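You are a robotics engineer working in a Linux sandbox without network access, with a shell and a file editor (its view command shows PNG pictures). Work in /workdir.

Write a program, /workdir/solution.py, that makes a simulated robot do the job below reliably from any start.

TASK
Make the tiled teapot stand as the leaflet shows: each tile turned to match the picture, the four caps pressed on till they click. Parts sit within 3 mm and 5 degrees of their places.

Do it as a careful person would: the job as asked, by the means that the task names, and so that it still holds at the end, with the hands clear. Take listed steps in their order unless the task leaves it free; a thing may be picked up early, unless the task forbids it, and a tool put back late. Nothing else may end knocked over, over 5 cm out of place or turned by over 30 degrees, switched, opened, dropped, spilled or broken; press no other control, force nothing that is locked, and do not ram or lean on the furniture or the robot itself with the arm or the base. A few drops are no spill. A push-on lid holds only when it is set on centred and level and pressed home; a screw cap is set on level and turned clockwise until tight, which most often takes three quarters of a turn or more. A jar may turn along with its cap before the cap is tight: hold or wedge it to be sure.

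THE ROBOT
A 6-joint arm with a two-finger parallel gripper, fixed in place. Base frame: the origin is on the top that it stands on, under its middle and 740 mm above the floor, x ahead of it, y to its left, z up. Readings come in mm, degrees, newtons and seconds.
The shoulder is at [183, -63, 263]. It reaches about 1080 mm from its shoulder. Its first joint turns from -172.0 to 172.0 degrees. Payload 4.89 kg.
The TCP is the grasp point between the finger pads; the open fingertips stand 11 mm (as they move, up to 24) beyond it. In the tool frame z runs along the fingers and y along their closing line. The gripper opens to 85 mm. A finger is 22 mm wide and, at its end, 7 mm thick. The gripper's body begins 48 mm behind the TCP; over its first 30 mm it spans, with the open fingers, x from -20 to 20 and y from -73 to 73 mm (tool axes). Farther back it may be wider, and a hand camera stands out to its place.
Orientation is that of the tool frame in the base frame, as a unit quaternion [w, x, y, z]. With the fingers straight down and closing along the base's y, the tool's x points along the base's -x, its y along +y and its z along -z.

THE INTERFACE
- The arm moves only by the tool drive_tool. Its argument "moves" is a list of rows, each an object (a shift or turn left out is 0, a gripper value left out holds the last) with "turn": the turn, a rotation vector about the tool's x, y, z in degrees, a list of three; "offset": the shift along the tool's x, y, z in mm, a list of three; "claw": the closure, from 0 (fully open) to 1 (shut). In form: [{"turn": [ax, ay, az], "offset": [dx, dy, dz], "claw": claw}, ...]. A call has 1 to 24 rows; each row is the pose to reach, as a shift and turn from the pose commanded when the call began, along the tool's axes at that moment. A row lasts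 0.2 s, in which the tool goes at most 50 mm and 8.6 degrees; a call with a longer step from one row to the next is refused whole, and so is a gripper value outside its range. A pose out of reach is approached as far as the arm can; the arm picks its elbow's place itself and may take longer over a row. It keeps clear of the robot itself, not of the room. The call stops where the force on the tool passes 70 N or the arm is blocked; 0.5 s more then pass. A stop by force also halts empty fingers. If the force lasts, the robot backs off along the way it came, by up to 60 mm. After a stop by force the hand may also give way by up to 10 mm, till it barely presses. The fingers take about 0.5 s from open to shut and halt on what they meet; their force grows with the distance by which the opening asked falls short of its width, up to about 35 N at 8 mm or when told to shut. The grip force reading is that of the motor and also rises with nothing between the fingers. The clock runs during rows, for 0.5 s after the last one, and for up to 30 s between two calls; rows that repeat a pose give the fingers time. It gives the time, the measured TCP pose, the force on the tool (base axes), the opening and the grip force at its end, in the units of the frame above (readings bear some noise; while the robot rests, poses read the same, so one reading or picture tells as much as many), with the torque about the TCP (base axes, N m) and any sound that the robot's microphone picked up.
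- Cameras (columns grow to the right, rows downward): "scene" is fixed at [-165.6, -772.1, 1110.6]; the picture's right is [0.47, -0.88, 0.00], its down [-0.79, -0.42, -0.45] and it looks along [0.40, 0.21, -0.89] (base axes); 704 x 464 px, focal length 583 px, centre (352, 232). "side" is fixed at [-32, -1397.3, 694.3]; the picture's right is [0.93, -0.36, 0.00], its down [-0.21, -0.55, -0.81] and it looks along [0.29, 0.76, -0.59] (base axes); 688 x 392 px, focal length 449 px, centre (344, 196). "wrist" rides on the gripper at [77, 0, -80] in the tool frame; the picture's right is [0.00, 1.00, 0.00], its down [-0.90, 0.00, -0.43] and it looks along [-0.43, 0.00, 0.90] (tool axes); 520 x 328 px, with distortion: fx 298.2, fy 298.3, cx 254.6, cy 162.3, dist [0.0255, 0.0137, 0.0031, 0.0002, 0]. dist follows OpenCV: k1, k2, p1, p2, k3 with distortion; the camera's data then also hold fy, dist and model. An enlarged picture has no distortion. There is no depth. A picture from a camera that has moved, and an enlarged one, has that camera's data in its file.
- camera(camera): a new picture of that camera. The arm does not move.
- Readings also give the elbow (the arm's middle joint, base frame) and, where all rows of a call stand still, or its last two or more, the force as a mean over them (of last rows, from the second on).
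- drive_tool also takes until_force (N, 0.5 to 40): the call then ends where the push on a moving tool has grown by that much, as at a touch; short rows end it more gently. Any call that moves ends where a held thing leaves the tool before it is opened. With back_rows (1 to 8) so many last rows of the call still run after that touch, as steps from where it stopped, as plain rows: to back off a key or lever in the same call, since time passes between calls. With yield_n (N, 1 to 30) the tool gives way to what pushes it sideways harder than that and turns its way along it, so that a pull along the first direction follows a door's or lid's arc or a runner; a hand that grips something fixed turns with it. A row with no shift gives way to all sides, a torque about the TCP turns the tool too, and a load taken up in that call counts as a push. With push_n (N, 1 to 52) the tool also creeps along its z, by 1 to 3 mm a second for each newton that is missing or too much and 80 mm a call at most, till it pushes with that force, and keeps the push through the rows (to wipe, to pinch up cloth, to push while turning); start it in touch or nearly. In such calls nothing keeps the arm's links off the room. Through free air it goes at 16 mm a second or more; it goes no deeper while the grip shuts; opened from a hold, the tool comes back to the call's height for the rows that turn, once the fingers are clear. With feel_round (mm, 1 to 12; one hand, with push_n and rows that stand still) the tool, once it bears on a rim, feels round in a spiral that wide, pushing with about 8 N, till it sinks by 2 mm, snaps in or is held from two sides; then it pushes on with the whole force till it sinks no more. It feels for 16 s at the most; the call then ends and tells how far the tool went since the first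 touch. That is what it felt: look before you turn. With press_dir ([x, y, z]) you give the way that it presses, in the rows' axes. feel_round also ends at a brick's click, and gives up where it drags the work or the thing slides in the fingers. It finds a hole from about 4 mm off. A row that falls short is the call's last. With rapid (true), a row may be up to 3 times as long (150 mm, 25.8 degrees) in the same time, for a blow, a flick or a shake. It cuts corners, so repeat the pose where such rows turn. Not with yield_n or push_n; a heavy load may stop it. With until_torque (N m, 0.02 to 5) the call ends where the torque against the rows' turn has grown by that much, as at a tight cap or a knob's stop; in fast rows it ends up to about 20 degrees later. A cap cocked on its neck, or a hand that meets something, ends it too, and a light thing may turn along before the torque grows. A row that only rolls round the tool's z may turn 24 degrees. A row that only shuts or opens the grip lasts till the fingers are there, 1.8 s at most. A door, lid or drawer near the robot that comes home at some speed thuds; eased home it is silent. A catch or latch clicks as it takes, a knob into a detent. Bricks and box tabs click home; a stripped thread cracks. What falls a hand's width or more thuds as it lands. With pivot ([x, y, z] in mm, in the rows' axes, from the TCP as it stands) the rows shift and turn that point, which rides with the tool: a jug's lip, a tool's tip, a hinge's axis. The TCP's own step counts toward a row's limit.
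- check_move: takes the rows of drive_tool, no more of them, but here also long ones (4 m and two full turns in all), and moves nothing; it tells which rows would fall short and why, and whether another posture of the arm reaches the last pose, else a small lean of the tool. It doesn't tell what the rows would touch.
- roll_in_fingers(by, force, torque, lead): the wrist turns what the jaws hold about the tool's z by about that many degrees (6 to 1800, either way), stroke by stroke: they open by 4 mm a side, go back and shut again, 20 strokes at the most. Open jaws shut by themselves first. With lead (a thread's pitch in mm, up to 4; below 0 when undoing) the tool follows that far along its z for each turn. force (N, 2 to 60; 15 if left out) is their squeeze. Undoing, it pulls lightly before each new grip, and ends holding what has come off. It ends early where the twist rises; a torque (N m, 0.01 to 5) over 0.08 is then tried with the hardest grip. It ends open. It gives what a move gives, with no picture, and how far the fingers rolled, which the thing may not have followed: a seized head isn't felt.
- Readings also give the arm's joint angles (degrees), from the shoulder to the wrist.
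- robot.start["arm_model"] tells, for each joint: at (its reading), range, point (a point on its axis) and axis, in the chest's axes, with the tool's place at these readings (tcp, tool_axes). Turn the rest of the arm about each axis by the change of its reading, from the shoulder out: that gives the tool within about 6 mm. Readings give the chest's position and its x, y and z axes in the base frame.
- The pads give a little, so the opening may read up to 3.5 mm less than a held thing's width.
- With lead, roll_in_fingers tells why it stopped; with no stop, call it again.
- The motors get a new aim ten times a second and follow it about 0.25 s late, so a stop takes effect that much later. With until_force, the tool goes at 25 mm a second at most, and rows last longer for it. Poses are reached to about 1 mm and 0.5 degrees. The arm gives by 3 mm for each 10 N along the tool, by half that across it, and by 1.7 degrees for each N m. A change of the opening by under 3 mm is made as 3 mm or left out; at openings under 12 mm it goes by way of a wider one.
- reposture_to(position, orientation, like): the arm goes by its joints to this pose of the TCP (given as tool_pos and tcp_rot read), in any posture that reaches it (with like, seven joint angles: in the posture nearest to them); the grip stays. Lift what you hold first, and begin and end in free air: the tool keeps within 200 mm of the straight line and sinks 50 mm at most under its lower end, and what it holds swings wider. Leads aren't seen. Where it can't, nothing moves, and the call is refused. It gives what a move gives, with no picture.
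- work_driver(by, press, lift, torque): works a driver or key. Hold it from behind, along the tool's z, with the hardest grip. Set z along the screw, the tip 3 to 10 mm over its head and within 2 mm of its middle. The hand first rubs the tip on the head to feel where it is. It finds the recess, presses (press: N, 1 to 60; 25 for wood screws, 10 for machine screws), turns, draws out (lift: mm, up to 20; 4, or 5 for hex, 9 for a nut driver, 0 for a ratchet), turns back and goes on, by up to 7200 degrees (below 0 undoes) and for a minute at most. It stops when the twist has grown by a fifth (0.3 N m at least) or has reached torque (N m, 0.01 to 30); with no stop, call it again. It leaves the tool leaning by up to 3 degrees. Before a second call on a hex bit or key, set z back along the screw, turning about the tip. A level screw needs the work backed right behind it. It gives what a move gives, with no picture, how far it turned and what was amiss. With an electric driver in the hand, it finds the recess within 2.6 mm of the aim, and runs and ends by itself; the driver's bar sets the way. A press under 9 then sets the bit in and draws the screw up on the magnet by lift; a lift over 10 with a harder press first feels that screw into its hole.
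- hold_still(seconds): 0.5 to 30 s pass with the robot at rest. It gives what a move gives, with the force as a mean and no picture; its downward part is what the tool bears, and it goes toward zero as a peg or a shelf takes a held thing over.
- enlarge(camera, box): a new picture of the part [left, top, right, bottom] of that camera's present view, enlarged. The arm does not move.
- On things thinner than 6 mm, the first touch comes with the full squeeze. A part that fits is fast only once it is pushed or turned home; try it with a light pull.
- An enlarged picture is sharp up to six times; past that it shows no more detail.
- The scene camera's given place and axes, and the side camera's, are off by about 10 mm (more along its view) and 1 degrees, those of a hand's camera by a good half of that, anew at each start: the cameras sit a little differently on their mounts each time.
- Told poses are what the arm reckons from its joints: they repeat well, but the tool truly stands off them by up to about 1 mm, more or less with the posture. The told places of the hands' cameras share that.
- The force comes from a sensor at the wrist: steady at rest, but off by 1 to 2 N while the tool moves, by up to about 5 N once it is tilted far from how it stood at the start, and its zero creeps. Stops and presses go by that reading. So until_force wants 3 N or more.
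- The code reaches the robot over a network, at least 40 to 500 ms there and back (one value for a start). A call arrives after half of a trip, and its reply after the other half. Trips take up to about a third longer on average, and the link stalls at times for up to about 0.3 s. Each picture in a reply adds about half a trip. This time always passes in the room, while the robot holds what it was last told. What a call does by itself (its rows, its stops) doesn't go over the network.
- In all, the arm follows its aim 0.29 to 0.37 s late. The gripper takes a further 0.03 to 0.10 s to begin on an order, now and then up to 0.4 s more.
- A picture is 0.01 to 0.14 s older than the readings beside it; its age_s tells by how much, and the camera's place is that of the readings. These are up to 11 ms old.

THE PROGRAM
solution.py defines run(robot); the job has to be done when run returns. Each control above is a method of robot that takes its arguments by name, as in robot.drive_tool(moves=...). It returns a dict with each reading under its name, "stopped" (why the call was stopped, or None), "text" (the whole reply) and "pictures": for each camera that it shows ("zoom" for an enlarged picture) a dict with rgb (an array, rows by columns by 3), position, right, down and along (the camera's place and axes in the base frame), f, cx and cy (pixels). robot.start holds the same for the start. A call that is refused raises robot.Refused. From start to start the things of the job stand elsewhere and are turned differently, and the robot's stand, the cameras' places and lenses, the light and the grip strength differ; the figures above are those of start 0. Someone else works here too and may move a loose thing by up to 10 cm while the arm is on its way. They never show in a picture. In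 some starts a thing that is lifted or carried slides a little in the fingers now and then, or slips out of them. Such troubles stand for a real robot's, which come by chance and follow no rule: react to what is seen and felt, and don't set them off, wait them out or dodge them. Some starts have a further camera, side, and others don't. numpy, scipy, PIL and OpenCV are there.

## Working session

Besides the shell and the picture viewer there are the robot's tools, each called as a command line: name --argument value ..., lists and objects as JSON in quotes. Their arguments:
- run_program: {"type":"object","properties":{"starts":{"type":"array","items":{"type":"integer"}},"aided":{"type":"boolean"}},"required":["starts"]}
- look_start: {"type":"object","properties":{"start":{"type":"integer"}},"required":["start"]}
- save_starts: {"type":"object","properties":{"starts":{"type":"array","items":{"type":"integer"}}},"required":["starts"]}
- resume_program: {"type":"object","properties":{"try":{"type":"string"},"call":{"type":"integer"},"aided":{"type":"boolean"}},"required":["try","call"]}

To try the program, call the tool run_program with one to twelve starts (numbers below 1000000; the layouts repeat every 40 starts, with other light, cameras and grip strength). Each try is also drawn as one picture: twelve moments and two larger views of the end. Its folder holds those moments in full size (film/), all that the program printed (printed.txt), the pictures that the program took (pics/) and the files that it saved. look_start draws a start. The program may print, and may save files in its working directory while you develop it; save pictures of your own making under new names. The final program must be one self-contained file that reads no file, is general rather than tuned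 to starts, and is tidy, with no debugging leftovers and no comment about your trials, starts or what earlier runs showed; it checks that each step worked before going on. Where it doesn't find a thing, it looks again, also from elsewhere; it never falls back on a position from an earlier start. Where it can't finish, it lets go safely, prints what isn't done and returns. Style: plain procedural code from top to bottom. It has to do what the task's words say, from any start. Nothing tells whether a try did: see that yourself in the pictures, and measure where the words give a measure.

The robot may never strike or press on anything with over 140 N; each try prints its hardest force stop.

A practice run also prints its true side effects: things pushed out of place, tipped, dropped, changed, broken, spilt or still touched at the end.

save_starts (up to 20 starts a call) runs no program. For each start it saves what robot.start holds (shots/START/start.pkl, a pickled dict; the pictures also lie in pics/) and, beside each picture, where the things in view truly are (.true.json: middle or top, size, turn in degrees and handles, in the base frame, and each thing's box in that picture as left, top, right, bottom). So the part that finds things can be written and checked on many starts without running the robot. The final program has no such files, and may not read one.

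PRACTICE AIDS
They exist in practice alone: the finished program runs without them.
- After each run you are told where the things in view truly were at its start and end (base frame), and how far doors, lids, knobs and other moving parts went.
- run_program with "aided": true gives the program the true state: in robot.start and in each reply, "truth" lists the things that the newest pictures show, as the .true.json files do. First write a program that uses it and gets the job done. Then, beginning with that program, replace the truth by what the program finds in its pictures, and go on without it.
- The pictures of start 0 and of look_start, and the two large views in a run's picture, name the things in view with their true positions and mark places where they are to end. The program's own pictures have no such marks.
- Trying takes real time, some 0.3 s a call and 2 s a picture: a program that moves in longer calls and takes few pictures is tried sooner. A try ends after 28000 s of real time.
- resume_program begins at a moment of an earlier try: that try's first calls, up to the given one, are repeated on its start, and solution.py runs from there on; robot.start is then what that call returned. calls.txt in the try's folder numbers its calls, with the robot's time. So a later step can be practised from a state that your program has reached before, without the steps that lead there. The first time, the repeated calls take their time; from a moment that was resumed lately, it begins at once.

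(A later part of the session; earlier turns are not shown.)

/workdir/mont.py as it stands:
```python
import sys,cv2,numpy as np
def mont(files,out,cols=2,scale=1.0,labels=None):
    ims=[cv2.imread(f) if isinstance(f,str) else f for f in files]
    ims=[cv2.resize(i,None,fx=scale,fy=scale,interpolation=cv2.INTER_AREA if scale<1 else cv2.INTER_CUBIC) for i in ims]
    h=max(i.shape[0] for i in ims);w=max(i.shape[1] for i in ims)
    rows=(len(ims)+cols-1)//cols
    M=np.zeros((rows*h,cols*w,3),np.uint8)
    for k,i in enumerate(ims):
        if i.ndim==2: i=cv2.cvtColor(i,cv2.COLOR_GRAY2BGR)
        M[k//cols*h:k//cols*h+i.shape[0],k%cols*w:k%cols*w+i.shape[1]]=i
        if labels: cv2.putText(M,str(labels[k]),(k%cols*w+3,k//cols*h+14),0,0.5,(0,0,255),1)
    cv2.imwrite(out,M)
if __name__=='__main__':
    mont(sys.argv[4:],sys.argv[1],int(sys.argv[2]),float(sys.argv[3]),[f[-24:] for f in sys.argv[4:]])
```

View /workdir/tmp/a.png

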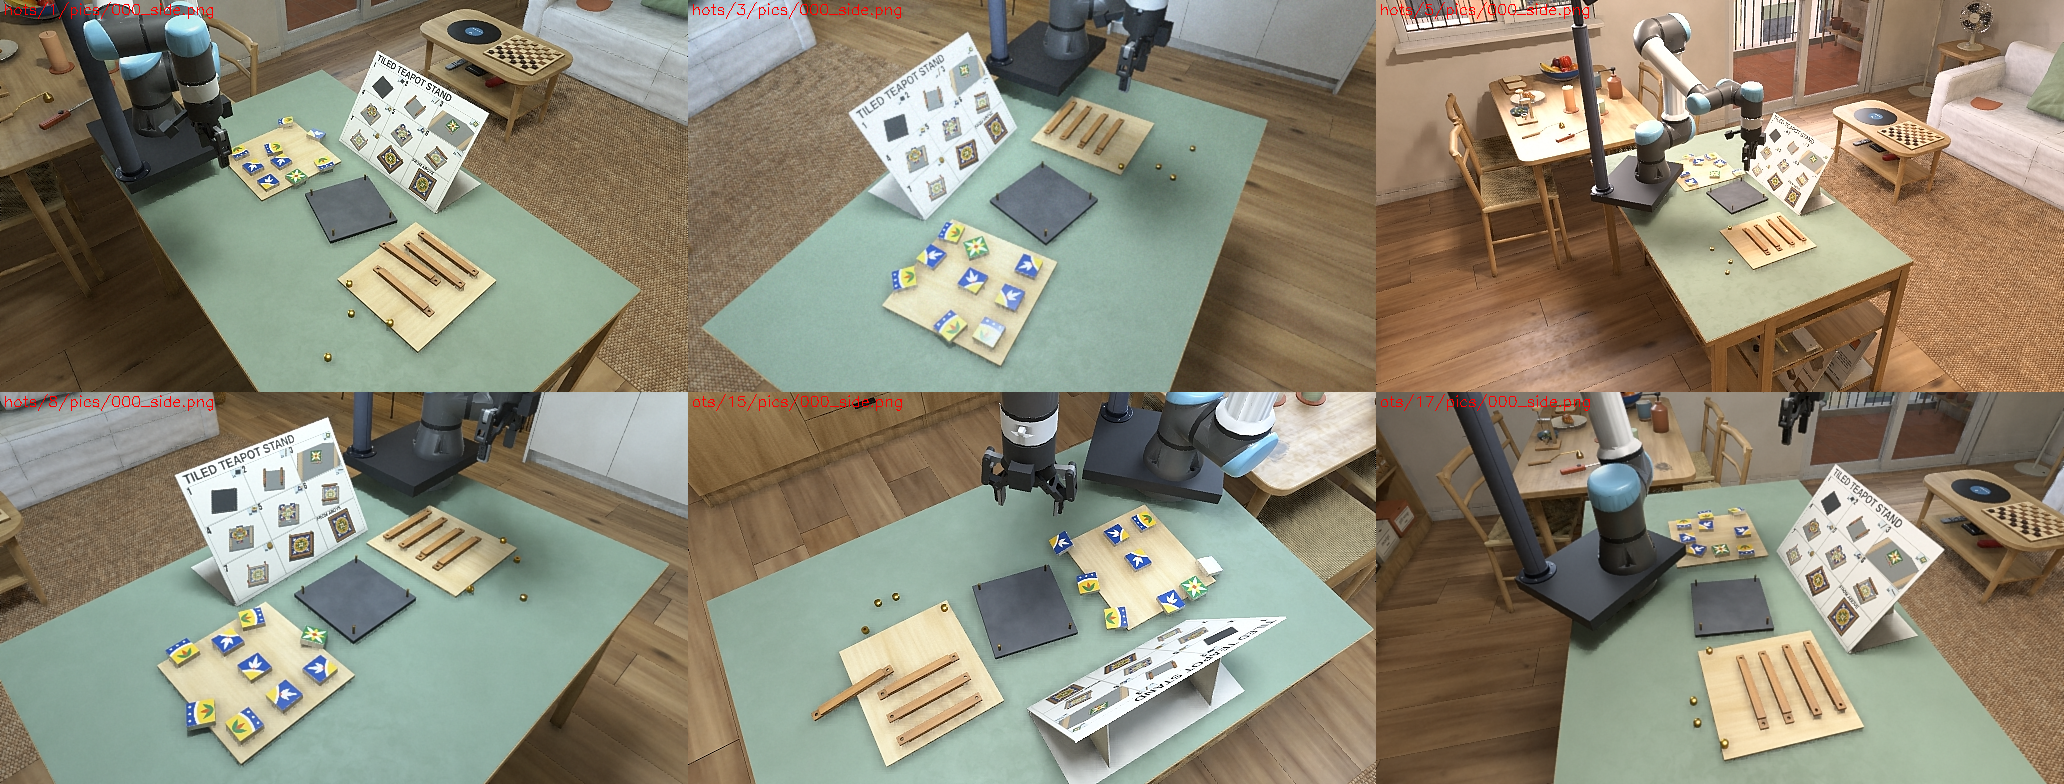

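```bash
cd /workdir; mkdir -p src; cat > src/1_motion.py <<'E'
"""Assembles the tiled teapot stand in the leaflet's order.

Lengths are in mm and angles in degrees. A pose is a 4 x 4 matrix, in the robot's
base frame unless it is said to be in another one.
"""
from functools import lru_cache
from itertools import product
from types import SimpleNamespace

import cv2
import numpy as np
from scipy.ndimage import gaussian_filter1d
from scipy.optimize import least_squares
from scipy.spatial.transform import Rotation

OPEN = 85.0                # the gripper's widest opening
TRAVEL_Z = 85.0            # height of the TCP at which a held part clears the stand
SURVEY_Z = 330.0           # height of the TCP at which the hand clears the leaflet
BASE_TOP, PIN_TOP = 14.0, 36.5
PIN_AT, TILE_PITCH = 82.0, 48.0
LEAFLET_LEAN = 30.0

arm = SimpleNamespace()    # the robot, its last readings and its calibration
room = SimpleNamespace()   # what has been seen on the table


class Trouble(Exception):
    """A step did not work out."""


# ---------------------------------------------------------------- geometry

def pose(x=0.0, y=0.0, z=0.0, rx=0.0, ry=0.0, rz=0.0):
    """The pose with this shift and this rotation vector."""
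    T = np.eye(4)
    T[:3, :3] = cv2.Rodrigues(np.radians([float(rx), float(ry), float(rz)]))[0]
    T[:3, 3] = x, y, z
    return T


def numbers(T):
    """The shift and rotation vector of a pose."""
    return np.r_[T[:3, 3], Rotation.from_matrix(T[:3, :3]).as_rotvec(degrees=True)]


def inv(T):
    return np.linalg.inv(T)


def apply(T, points):
    return np.asarray(points, float) @ T[:3, :3].T + T[:3, 3]


def length(v):
    return np.linalg.norm(v, axis=-1)


def unit(v):
    return v / (length(v)[..., None] + 1e-12)


def wrap(angle, period=360.0):
    return (angle + period / 2) % period - period / 2


def bearing(v):
    return np.degrees(np.arctan2(v[1], v[0]))


def heading(T):
    """Where the x axis of a pose points, seen from above."""
    return bearing(T[:2, 0])


def tilt(T):
    """The angle between the z axis of a pose and straight up."""
    return np.degrees(np.arccos(np.clip(T[2, 2], -1, 1)))


def apart(A, B):
    """The distance between two poses, seen from above."""
    return length(A[:2, 3] - B[:2, 3])


def downward(x, y, z, yaw):
    """The tool pose with the fingers straight down and the camera towards yaw."""
    return pose(x, y, z, rz=yaw) @ pose(rx=180)


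def at_height(T, z):
    return pose(z=z - T[2, 3]) @ T


def box_corners(low, high):
    return np.array(list(product(*zip(low, high))), float)


def box_distance(points, low, high):
    """How far points lie outside a box; below zero inside it."""
    beyond = np.maximum(np.subtract(low, points), np.subtract(points, high))
    return length(np.maximum(beyond, 0)) + np.minimum(beyond.max(-1), 0)


# ---------------------------------------------------------------- the arm's shape

def tip_reach(width):
    """How far the fingertips stand beyond the TCP at this opening."""
    return np.sqrt(57.15 ** 2 - (width / 2 - 5.7) ** 2) - 32.95


def arm_frames(angles):
    """A point on each joint's axis, the axes and the tool pose at these joint angles."""
    model = arm.model
    T, points, axes = pose(*arm.chest), [], []
    for point, axis, turn in zip(model["point"], model["axis"], angles - model["at"]):
        points.append(apply(T, point))
        axes.append(T[:3, :3] @ axis)
        step = pose(0, 0, 0, *(axis * turn))
        step[:3, 3] = point - step[:3, :3] @ point
        T = T @ step
    tool = pose(*model["tcp"])
    tool[:3, :3] = model["tool_axes"].T
    return np.array(points), np.array(axes), T @ tool


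def solve_joints(T, angles):
    """Joint angles near the given ones that reach T, and the joints' places; or None."""
    for _ in range(12):
        points, axes, tool = arm_frames(angles)
        turn = cv2.Rodrigues(T[:3, :3] @ tool[:3, :3].T)[0].ravel()
        miss = np.r_[T[:3, 3] - tool[:3, 3], 200 * turn]
        if length(miss) < 1.0:
            low, high = arm.model["range"].T
            inside = (low == high) | ((angles > low + 2) & (angles < high - 2))
            return (angles, points) if inside.all() else None
        J = np.c_[np.cross(axes, tool[:3, 3] - points), 200 * axes].T
        step = np.degrees(J.T @ np.linalg.solve(J @ J.T + 4 * np.eye(6), miss))
        angles = angles + step * min(1, 20 / np.abs(step).max())
    return None


def obstacle_distance(points):
    """How far points are from the leaflet's stand and from the robot's pedestal."""
    distance = box_distance(points, (-165, -190, 55), (165, 105, 100))
    if room.leaflet is None:
        return distance
    x, y, z = apply(inv(room.leaflet), points).T
    lean = np.radians(LEAFLET_LEAN)
    ahead, up = z * np.sin(lean) - x * np.cos(lean), x * np.sin(lean) + z * np.cos(lean)
    sheet = box_distance(np.c_[ahead, y, up], (-20, -213, 0), (0, 213, 305))
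    prop = box_distance(np.c_[x, y, z], (100, -213, 0), (195, 213, 150))
    return np.minimum(distance, np.minimum(sheet, prop))


def hand_room(T, width):
    """The least gap between the hand, with its camera, and the obstacles."""
    side = width / 2
    balls = [(0, s * y, z, r) for s in (-1, 1) for y, z, r in
             ((side + 4, 12, 12), (side + 6, -10, 14), (side + 12, -35, 20), (52, -63, 24))]
    balls = np.array(balls + [(0, 0, -80, 38), (0, 0, -125, 42), (0, 0, -180, 50),
                              (0, 0, -242, 60), (82, 0, -91, 32)], float)
    return (obstacle_distance(apply(T, balls[:, :3])) - balls[:, 3]).min()


def follow(path, angles):
    """The joint angles at the end of a path that the arm can follow freely, or None."""
    for T in path:
        solved = solve_joints(T, angles)
        if solved is None:
            return None
        angles, points = solved
        elbow, wrist1, wrist2 = points[3:6]
        links = np.r_[np.linspace(elbow, wrist1, 7), np.linspace(wrist1, wrist2, 3)]
        if obstacle_distance(links).min() < 75 or links[:, 2].min() < 100:
            return None
    return angles


def posture_for(T):
    """Joint angles that reach T with the elbow up and the wrist over the tool, or None."""
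    out = T[:2, 3] - arm.model["point"][0][:2]
    first = bearing(out) - np.degrees(np.arcsin(min(1, 134 / length(out))))
    upright = downward(*T[:3, 3], heading(T))
    guess = np.array([first, 25, 0, 105, 130, 90, wrap(first - heading(T) + 180)])
    return follow([upright] + line(upright, T, turn=15), guess)


# ---------------------------------------------------------------- moving

def line(A, B, step=45.0, turn=8.0):
    """Poses from A (left out) to B, at most one row apart."""
    move = numbers(inv(A) @ B)
    count = int(max(1, np.ceil(length(move[:3]) / step), np.ceil(length(move[3:]) / turn)))
    return [A @ pose(*(move * (k + 1) / count)) for k in range(count)]


def sweep(A, B, spin, curved, detour, timing):
    """Poses from A to B, straight or curved round the robot, while the hand spins."""
    hub = arm.model["point"][0][:2]
    a, b = complex(*(A[:2, 3] - hub)), complex(*(B[:2, 3] - hub))
    lean_a, lean_b = (numbers(inv(downward(*T[:3, 3], heading(T))) @ T) for T in (A, B))
    t = np.linspace(0, 1, 600)
    spot = a + (b - a) * t
    if curved:
        spot = np.interp(t, (0, 1), np.abs([a, b])) * np.exp(1j * np.interp(t, (0, 1), np.angle([a, b])))
    place = np.c_[hub[0] + spot.real, hub[1] + spot.imag, np.interp(t, (0, 1), (A[2, 3], B[2, 3]))]
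    place += np.outer(np.interp(t, (0, 0.25, 0.75, 1), (0, 1, 1, 0)), detour)
    turned = np.interp(t, timing, (0, 1))
    effort = np.maximum(length(np.diff(place, axis=0)) / 38,
                        np.diff(turned) * (abs(spin) + length(lean_b - lean_a)) / 7)
    effort = np.r_[0, np.cumsum(effort + 1e-6)]
    picks = np.searchsorted(effort, np.linspace(0, effort[-1], int(effort[-1]) + 2)[1:-1])
    return [downward(*place[k], heading(A) + spin * turned[k])
            @ pose(*(lean_a + (lean_b - lean_a) * turned[k])) for k in picks] + [B]


def rows_for(path):
    moves = [numbers(inv(arm.aim) @ T) for T in path]
    return [{"offset": move[:3].tolist(), "turn": move[3:].tolist()} for move in moves]


def robot_can_follow(path):
    """Asks the robot whether it would get to the end of a path without meeting itself."""
    picks = np.unique(np.linspace(len(path) - 1, 0, min(24, len(path))).round().astype(int))
    reply = arm.robot.check_move(moves=rows_for([path[k] for k in picks]))
    log("check:", reply["text"][:200]) if "short by" in reply["text"] or not hasattr(arm, "told1") else None; arm.told1 = 1  # DEV
    return "short by" not in reply["text"]


def note(reply):
    """Keeps the readings of a reply."""
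    w, x, y, z = reply["tcp_rot"]
    arm.tool = pose(*reply["tool_pos"], *Rotation.from_quat([x, y, z, w]).as_rotvec(degrees=True))
    arm.angles = np.array(reply["joint angles"], float)
    arm.width = reply["grip_width"]
    arm.force = np.array(reply["ft_force"], float)
    arm.reply = reply
    dev_note(reply)  # DEV


def drive(path, width=None, **options):
    """Runs the tool along a path. Returns False if it was stopped or fell short."""
    for first in range(0, len(path), 24):
        piece = path[first:first + 24]
        rows = rows_for(piece)
        if width is not None:
            rows[0]["claw"] = float(np.clip(1 - width / OPEN, 0, 1))
        note(arm.robot.drive_tool(moves=rows, **options))
        if arm.reply["stopped"] or "out of reach" in arm.reply["text"]:
            arm.aim = arm.tool
            return False
        arm.aim = piece[-1]
    return True


def routes(A, B):
    """Paths from A to B that keep the hand off the obstacles, the simplest first."""
    spin = wrap(heading(B) - heading(A))
    back = -room.leaflet[:3, 0] if room.leaflet is not None else np.zeros(3)
    up = np.array([0, 0, 1.0])
    need = min(12, hand_room(A, arm.width) - 1, hand_room(B, arm.width) - 1)
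    for detour, timing, curved, turn in product(
            (0 * up, 50 * back + 50 * up, 130 * up, 120 * back + 130 * up, 260 * up),
            ((0, 1), (0.3, 0.7), (0, 0.4), (0.6, 1)), (True, False),
            (spin, spin - np.copysign(360, spin))):
        path = sweep(A, B, turn, curved, detour, timing)
        if all(hand_room(T, arm.width) > need for T in path):
            yield path


def travel(T, width=None):
    """Takes the tool to T through free air. Returns False if there is no way."""
    if hand_room(T, max(arm.width, width or 0)) < 3 or posture_for(T) is None:
        return False
    start, end = (at_height(P, max(P[2, 3], TRAVEL_Z)) for P in (arm.aim, T))
    rise = line(arm.aim, start) if start[2, 3] > arm.aim[2, 3] + 1 else []
    asked = 0
    for middle in routes(start, end):
        path = rise + middle + line(end, T, step=25)
        if follow(path, arm.angles) is None:
            continue
        if robot_can_follow(path):
            if drive(path + [T], width):
                return True
            if arm.reply["stopped"]:
                raise Trouble("the arm stopped on its way: " + arm.reply["stopped"])
            return False
        asked += 1
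        if asked == 10:
            break
    return False


E
cat > src/dev.py <<'E'
import pickle, time, os
DEV = SimpleNamespace(shots=[], t0=time.time(), tag="", truth=None)
def log(*a):
    np.set_printoptions(precision=2, suppress=True, linewidth=200)
    print("[%4.0f|%3d]" % (getattr(arm, "reply", {}).get("time_s", 0), len(DEV.shots)), *[round(float(x), 2) if isinstance(x, (float, np.floating)) else x for x in a])
def dev_note(reply):
    known = ("time_s", "tool_pos", "tcp_rot", "ft_force", "wrist_torque", "grip_width", "grasp_force", "joint angles", "elbow", "joints allow", "chest ")
    extra = [l for l in reply["text"].split("\n") if not l.startswith(known) and "as much as was asked" not in l and "mean" not in l]
    if extra: log("   !!", " | ".join(extra)[:300])
def dev_shot(reply):
    p = dict(reply["pictures"]["zoom"]); p.pop("rgb"); p["jpg"] = cv2.imencode(".jpg", reply["pictures"]["zoom"]["rgb"][:, :, ::-1], [cv2.IMWRITE_JPEG_QUALITY, 95, cv2.IMWRITE_JPEG_SAMPLING_FACTOR, cv2.IMWRITE_JPEG_SAMPLING_FACTOR_444])[1]
    p.update(T=arm.tool, aim=arm.aim, width=arm.width, tag=DEV.tag, truth=reply.get("truth"), fix=getattr(arm, "camera_fix", None), gains=getattr(room, "gains", None)); DEV.shots.append(p)
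def dev_save():
    pickle.dump(DEV.shots, open("shots.pkl", "wb"))
E
cat > src/collect.py <<'E'
def run(robot):
    arm.robot = robot; start = robot.start
    arm.model = {k: np.array(v, float) for k, v in start["arm_model"].items()}; arm.chest = start["chest position"]
    note(start); arm.aim = arm.tool; room.leaflet = None
    X = pose(76, 0, -78); X[:3, :3] = np.array([[0, 1, 0], [-.903, 0, -.43], [-.43, 0, .903]]).T
    def shot(tag, at=None, zoom=1):
        box = [0, 0, 520, 328]; DEV.tag = tag
        if at is not None:
            p = inv(arm.aim @ X) @ np.r_[at[:3], 1]; u = 254.6 + 298.2 * p[0] / p[2]; v = 162.3 + 298.2 * p[1] / p[2]
            w, h = 260 / zoom, 164 / zoom; u = np.clip(u, w, 520 - w); v = np.clip(v, h, 328 - h)
            box = [int(u - w), int(v - h), int(u + w), int(v + h)]
        dev_shot(robot.enlarge(camera="wrist", box=box))
    sc = start["pictures"]["scene"]; mid = (sc["position"] - sc["along"] * sc["position"][2] / sc["along"][2])[:2]
    views = []
    for radius, stepdeg in ((300, 40), (520, 28), (720, 22)):
        a0 = bearing(mid - [60, 0])
        ring = []
        for az in a0 + stepdeg * np.arange(-4, 5):
            d = np.array([np.cos(np.radians(az)), np.sin(np.radians(az))])
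            if length([60, 0] + d * (radius + 70) - mid) < 480: ring.append(downward(*([60, 0] + d * radius), SURVEY_Z, az + 180))
        views += ring
    while views:
        T = min(views, key=lambda T: apart(T, arm.aim)); views = [v for v in views if v is not T]
        if travel(T): shot("survey")
        else: log("no way", T[:3, 3])
    tr = start["truth"]; b = tr[0]; x, y = b["centre"][:2]
    for k in range(4):
        T = downward(x, y, 200, b["yaw"] + 90 * k) @ pose(20)
        if travel(T):
            shot("base")
            if k % 2 == 0:
                for sx, sy in product((-80, 80), repeat=2): shot("basez", apply(pose(x, y, rz=b["yaw"]), [sx, sy, 20]), 3.5)
    dev_save()
E
cat src/1_motion.py src/dev.py src/collect.py > solution.py
```

```text
(no output)
```

run_program --starts '[0,8]' --aided true

```text
start 0: the program ran to its end; ended at 60 s after 64 calls; force stops 0; side effects: none; picture: runs/007_start0/film.png
truly, at the start (base frame, mm): slate base middle [341.0, -581.0, 18.0], turned -98.0 degrees; flower tile middle [321.0, -348.0, 16.0], turned -174.0 degrees; border tile middle [220.0, -174.0, 16.0], turned -2.0 degrees; corner tile middle [459.0, -262.0, 14.0], turned 127.0 degrees; border tile middle [287.0, -189.0, 16.0], turned -1.0 degrees; corner tile middle [220.0, -260.0, 16.0], turned 2.0 degrees; border tile middle [443.0, -361.0, 16.0], turned -10.0 degrees; corner tile middle [326.0, -256.0, 16.0], turned -15.0 degrees; border tile middle [397.0, -124.0, 14.0], turned 64.0 degrees; corner tile middle [220.0, -346.0, 16.0], turned -178.0 degrees; frame rail middle [268.0, -841.0, 16.0], turned -93.0 degrees; frame rail middle [313.0, -949.0, 16.0], turned -81.0 degrees; frame rail middle [376.0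, -846.0, 16.0], turned -93.0 degrees; frame rail middle [428.0, -849.0, 16.0], turned -93.0 degrees; corner cap middle [243.0, -720.0, 15.0], turned -6.0 degrees; corner cap middle [94.0, -863.0, 6.0], turned -66.0 degrees
truly, at the end (base frame, mm): slate base middle [341.0, -581.0, 18.0], turned -98.0 degrees; flower tile middle [321.0, -348.0, 16.0], turned -174.0 degrees; border tile middle [220.0, -174.0, 16.0], turned -2.0 degrees; corner tile middle [459.0, -262.0, 14.0], turned 127.0 degrees; border tile middle [287.0, -189.0, 16.0], turned -1.0 degrees; corner tile middle [220.0, -260.0, 16.0], turned 2.0 degrees; border tile middle [443.0, -361.0, 16.0], turned -10.0 degrees; corner tile middle [326.0, -256.0, 16.0], turned -15.0 degrees; border tile middle [397.0, -124.0, 14.0], turned 64.0 degrees; corner tile middle [220.0, -346.0, 16.0], turned -178.0 degrees; frame rail middle [268.0, -841.0, 16.0], turned -93.0 degrees; frame rail middle [313.0, -949.0, 16.0], turned -81.0 degrees; frame rail middle [376.0, -846.0, 16.0], turned -93.0 degrees; frame rail middle [428.0, -849.0, 16.0], turned -93.0 degrees; corner cap middle [243.0, -720.0, 15.0], turned -6.0 degrees; corner cap middle [94.0, -863.0, 6.0], turned -66.0 degrees
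eaches the last pose)
[  43| 13] check: would fall short: row 16, 17, 18, 19, 20, 21, 22, 23, 24 (row 16: joint 6 at its end (1 is at the shoulder); short by 1.0 mm and 159.0 degrees; another posture of the arm reaches the last pose)
[  43| 13] check: would fall short: row 16, 17, 18, 19, 20, 21, 22, 23, 24 (row 16: joint 6 at its end (1 is at the shoulder); short by 2.0 mm and 161.0 degrees; another posture of the arm reaches the last pose)
[  43| 13] check: would fall short: row 16, 17, 18, 19, 20, 21, 22, 23, 24 (row 16: joint 6 at its end (1 is at the shoulder); short by 2.0 mm and 161.0 degrees; another posture of the arm reaches the last pose)
[  43| 13] check: would fall short: row 23, 24 (row 23: joint 6 at its end (1 is at the shoulder); short by 2.0 mm and 162.0 degrees; another posture of the arm reaches the last pose)
[  43| 13] check: would fall short: row 23, 24 (row 23: joint 6 at its end (1 is at the shoulder); short by 2.0 mm and 162.0 degrees; another posture of the arm reaches the last pose)
[  43| 13] check: would fall short: row 23, 24 (row 23: joint 6 at its end (1 is at the shoulder); short by 5.0 mm and 162.0 degrees; another posture of the arm reaches the last pose)
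[  43| 13] check: would fall short: row 23, 24 (row 23: joint 6 at its end (1 is at the shoulder); short by 5.0 mm and 162.0 degrees; another posture of the arm reaches the last pose)
[  43| 13] check: would fall short: row 23, 24 (row 23: joint 6 at its end (1 is at the shoulder); short by 11.0 mm and 162.0 degrees; another posture of the arm reaches the last pose)
[  43| 13] check: would fall short: row 23, 24 (row 23: joint 6 at its end (1 is at the shoulder); short by 11.0 mm and 162.0 degrees; another posture of the arm reaches the last pose)
[  43| 13] check: would fall short: row 23, 24 (row 23: joint 6 at its end (1 is at the shoulder); short by 2.0 mm and 161.0 degrees; another posture of the arm reaches the last pose)
[  43| 13] check: would fall short: row 23, 24 (row 23: joint 6 at its end (1 is at the shoulder); short by 2.0 mm and 161.0 degrees; another posture of the arm reaches the last pose)
[  43| 13] check: would fall short: row 23, 24 (row 23: joint 6 at its end (1 is at the shoulder); short by 4.0 mm and 162.0 degrees; another posture of the arm reaches the last pose)
[  43| 13] check: would fall short: row 23, 24 (row 23: joint 6 at its end (1 is at the shoulder); short by 4.0 mm and 162.0 degrees; another posture of the arm reaches the last pose)

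start 8: the program ran to its end; ended at 42 s after 61 calls; force stops 0; side effects: none; picture: runs/007_start8/film.png
truly, at the start (base frame, mm): slate base middle [276.0, -556.0, 18.0], turned 89.0 degrees; flower tile middle [308.0, -706.0, 15.0], turned -54.0 degrees; border tile middle [380.0, -926.0, 16.0], turned 178.0 degrees; corner tile middle [200.0, -840.0, 16.0], turned 88.0 degrees; border tile middle [309.0, -968.0, 16.0], turned -30.0 degrees; corner tile middle [380.0, -840.0, 16.0], turned -178.0 degrees; border tile middle [180.0, -767.0, 16.0], turned 155.0 degrees; corner tile middle [290.0, -840.0, 16.0], turned -92.0 degrees; border tile middle [162.0, -919.0, 16.0], turned -89.0 degrees; corner tile middle [380.0, -754.0, 16.0], turned 2.0 degrees; frame rail middle [340.0, -260.0, 16.0], turned 90.0 degrees; frame rail middle [288.0, -260.0, 16.0], turned 90.0 degrees; frame rail middle [231.0, -260.0, 16.0], turned 90.0 degrees; frame rail middle [179.0, -260.0, 16.0], turned 90.0 degrees; corner cap middle [440.0, -348.0, 10.0], turned 171.0 degrees; corner cap middle [537.0, -281.0, 6.0], turned -102.0 degrees
truly, at the end (base frame, mm): slate base middle [276.0, -556.0, 18.0], turned 89.0 degrees; flower tile middle [308.0, -706.0, 15.0], turned -54.0 degrees; border tile middle [380.0, -926.0, 16.0], turned 178.0 degrees; corner tile middle [200.0, -840.0, 16.0], turned 88.0 degrees; border tile middle [309.0, -968.0, 16.0], turned -30.0 degrees; corner tile middle [380.0, -840.0, 16.0], turned -178.0 degrees; border tile middle [180.0, -767.0, 16.0], turned 155.0 degrees; corner tile middle [290.0, -840.0, 16.0], turned -92.0 degrees; border tile middle [162.0, -919.0, 16.0], turned -89.0 degrees; corner tile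 middle [380.0, -754.0, 16.0], turned 2.0 degrees; frame rail middle [340.0, -260.0, 16.0], turned 90.0 degrees; frame rail middle [288.0, -260.0, 16.0], turned 90.0 degrees; frame rail middle [231.0, -260.0, 16.0], turned 90.0 degrees; frame rail middle [179.0, -260.0, 16.0], turned 90.0 degrees; corner cap middle [440.0, -348.0, 10.0], turned 171.0 degrees; corner cap middle [537.0, -281.0, 6.0], turned -102.0 degrees
short by 9.0 mm and 2.0 degrees; no clear posture reaches the last pose from here; it does with the tool turned by [
[  14|  5] check: would fall short: row 4, 5, 6, 7, 8 (row 4: the arm would meet the robot's body; short by 31.0 mm and 6.0 degrees; no clear posture reaches the last pose from here; it does with the tool turned by [-1
[  14|  5] no way [ -40.14 -282.79  330.  ]
[  39| 19] check: would fall short: row 16, 17, 18, 19, 20, 21, 22, 23, 24 (row 16: joint 6 at its end (1 is at the shoulder); short by 1.0 mm and 174.0 degrees; another posture of the arm reaches the last pose)
[  39| 19] check: would fall short: row 16, 17, 18, 19, 20, 21, 22, 23, 24 (row 16: joint 6 at its end (1 is at the shoulder); short by 1.0 mm and 174.0 degrees; another posture of the arm reaches the last pose)
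[  39| 19] check: would fall short: row 16, 17, 18, 19, 20, 21, 22, 23, 24 (row 16: joint 6 at its end (1 is at the shoulder); short by 2.0 mm and 172.0 degrees; another posture of the arm reaches the last pose)
[  39| 19] check: would fall short: row 16, 17, 18, 19, 20, 21, 22, 23, 24 (row 16: joint 6 at its end (1 is at the shoulder); short by 1.0 mm and 172.0 degrees; another posture of the arm reaches the last pose)
[  39| 19] check: would fall short: row 16, 17, 18, 19, 20, 21, 22, 23, 24 (row 16: joint 6 at its end (1 is at the shoulder); short by 2.0 mm and 170.0 degrees; another posture of the arm reaches the last pose)
[  39| 19] check: would fall short: row 16, 17, 18, 19, 20, 21, 22, 23, 24 (row 16: joint 6 at its end (1 is at the shoulder); short by 2.0 mm and 170.0 degrees; another posture of the arm reaches the last pose)
[  39| 19] check: would fall short: row 16, 17, 18, 19, 20, 21, 22, 23, 24 (row 16: joint 6 at its end (1 is at the shoulder); short by 2.0 mm and 172.0 degrees; another posture of the arm reaches the last pose)
[  39| 19] check: would fall short: row 16, 17, 18, 19, 20, 21, 22, 23, 24 (row 16: joint 6 at its end (1 is at the shoulder); short by 2.0 mm and 172.0 degrees; another posture of the arm reaches the last pose)
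[  39| 19] check: would fall short: row 16, 17, 18, 19, 20, 21, 22, 23, 24 (row 16: joint 6 at its end (1 is at the shoulder); short by 1.0 mm and 174.0 degrees; another posture of the arm reaches the last pose)
[  39| 19] check: would fall short: row 16, 17, 18, 19, 20, 21, 22, 23, 24 (row 16: joint 6 at its end (1 is at the shoulder); short by 1.0 mm and 174.0 degrees; another posture of the arm reaches the last pose)
```

```bash
cd /workdir; cat > shotmont.py <<'E'
import pickle,sys,cv2,glob
from mont import mont
S=pickle.load(open(glob.glob('runs/'+sys.argv[1]+'*/shots.pkl')[0],'rb')); n=len(S); idx=[i for i in eval(sys.argv[2]) if i<n]
mont([cv2.imdecode(S[i]['jpg'],1) for i in idx],'tmp/a.png',int(sys.argv[3]),float(sys.argv[4]),list(idx))
E
python3 shotmont.py 008 'range(16)' 4 0.8; df -h /workdir | tail -1
```

```text
/dev/vda        252G  1.6G   80G   2% /Traceback (most recent call last):
  File "/workdir/shotmont.py", line 3, in <module>
    S=pickle.load(open(glob.glob('runs/'+sys.argv[1]+'*/shots.pkl')[0],'rb')); n=len(S); idx=[i for i in eval(sys.argv[2]) if i<n]
                       ~~~~~~~~~~~~~~~~~~~~~~~~~~~~~~~~~~~~~~~~~~~~^^^
IndexError: list index out of range
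```

View /workdir/tmp/a.png

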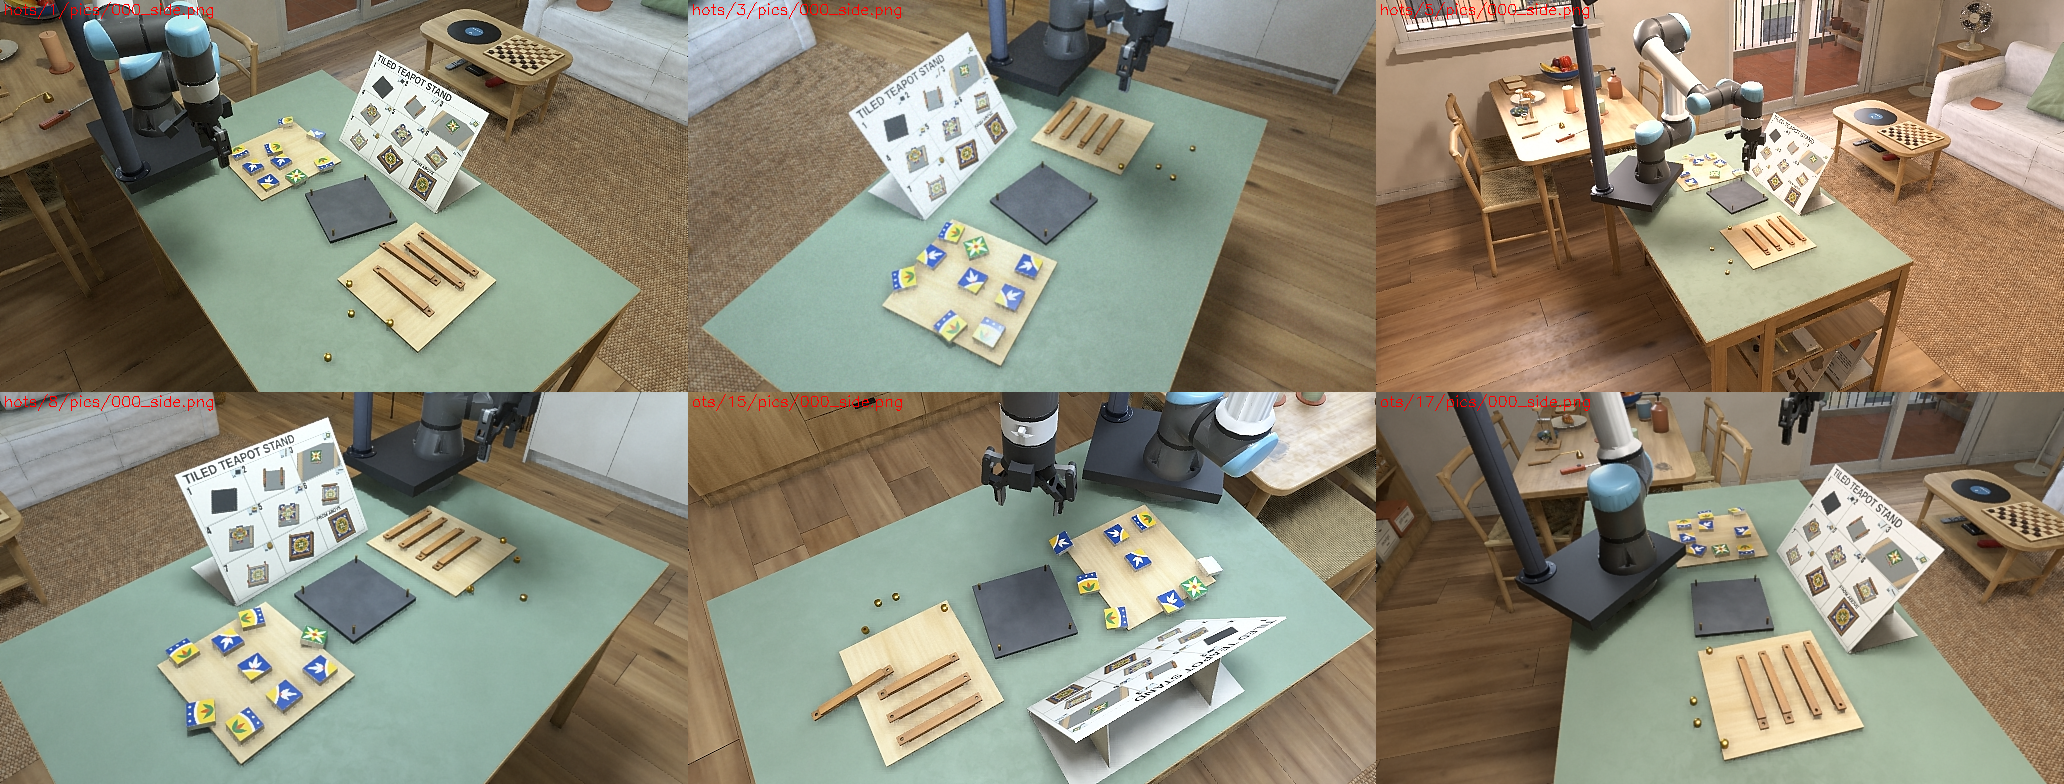

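```bash
cd /workdir; head -3 runs/007_start0/printed.txt | cut -c1-250; python3 - <<'E'
s=open('src/1_motion.py').read()
s=s.replace('''    moves = [numbers(inv(arm.aim) @ T) for T in path]
    return [{"offset": move[:3].tolist(), "turn": move[3:].tolist()} for move in moves]
''','''    """The rows for a path, with turns that run on past half a circle."""
    rows, turn = [], np.zeros(3)
    for T in path:
        move = numbers(inv(arm.aim) @ T)
        other = move[3:] - 360 * unit(move[3:])
        turn = other if length(other - turn) < length(move[3:] - turn) else move[3:]
        rows.append({"offset": move[:3].tolist(), "turn": turn.tolist()})
    return rows
''')
s=s.replace('''    picks = np.unique(np.linspace(len(path) - 1, 0, min(24, len(path))).round().astype(int))
    reply = arm.robot.check_move(moves=rows_for([path[k] for k in picks]))
''','''    rows = list(takewhile(lambda row: length(row["turn"]) < 290, rows_for(path)))
    picks = np.unique(np.linspace(len(rows) - 1, 0, min(24, len(rows))).round().astype(int))
    reply = arm.robot.check_move(moves=[rows[k] for k in picks])
''').replace("from itertools import product","from itertools import product, takewhile")
open('src/1_motion.py','w').write(s)
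s=open('src/dev.py').read()
s=s.replace("else x for x in a])","else x for x in a], file=DEV.file, flush=True)").replace('truth=None)','truth=None, file=None if os.environ.get("OFFLINE") else open("log.txt", "w"))')
open('src/dev.py','w').write(s)
E
cat src/1_motion.py src/dev.py src/collect.py > solution.py; python3 shotmont.py 007_start8 'range(16)' 4 0.8
```

```text
[   0|  0] check: every row is in reach
[   8|  2] check: would fall short: row 3, 4, 5, 6, 7, 8 (row 3: the arm would meet the robot's body; short by 23.0 mm and 1.0 degrees; no clear posture reaches the last pose from here; it does with the tool turned by 
[   8|  2] check: would fall short: row 3, 4, 5, 6, 7, 8 (row 3: the arm would meet the robot's body; short by 21.0 mm and 1.0 degrees; no clear posture reaches the last pose from here; it does with the tool turned by 
```

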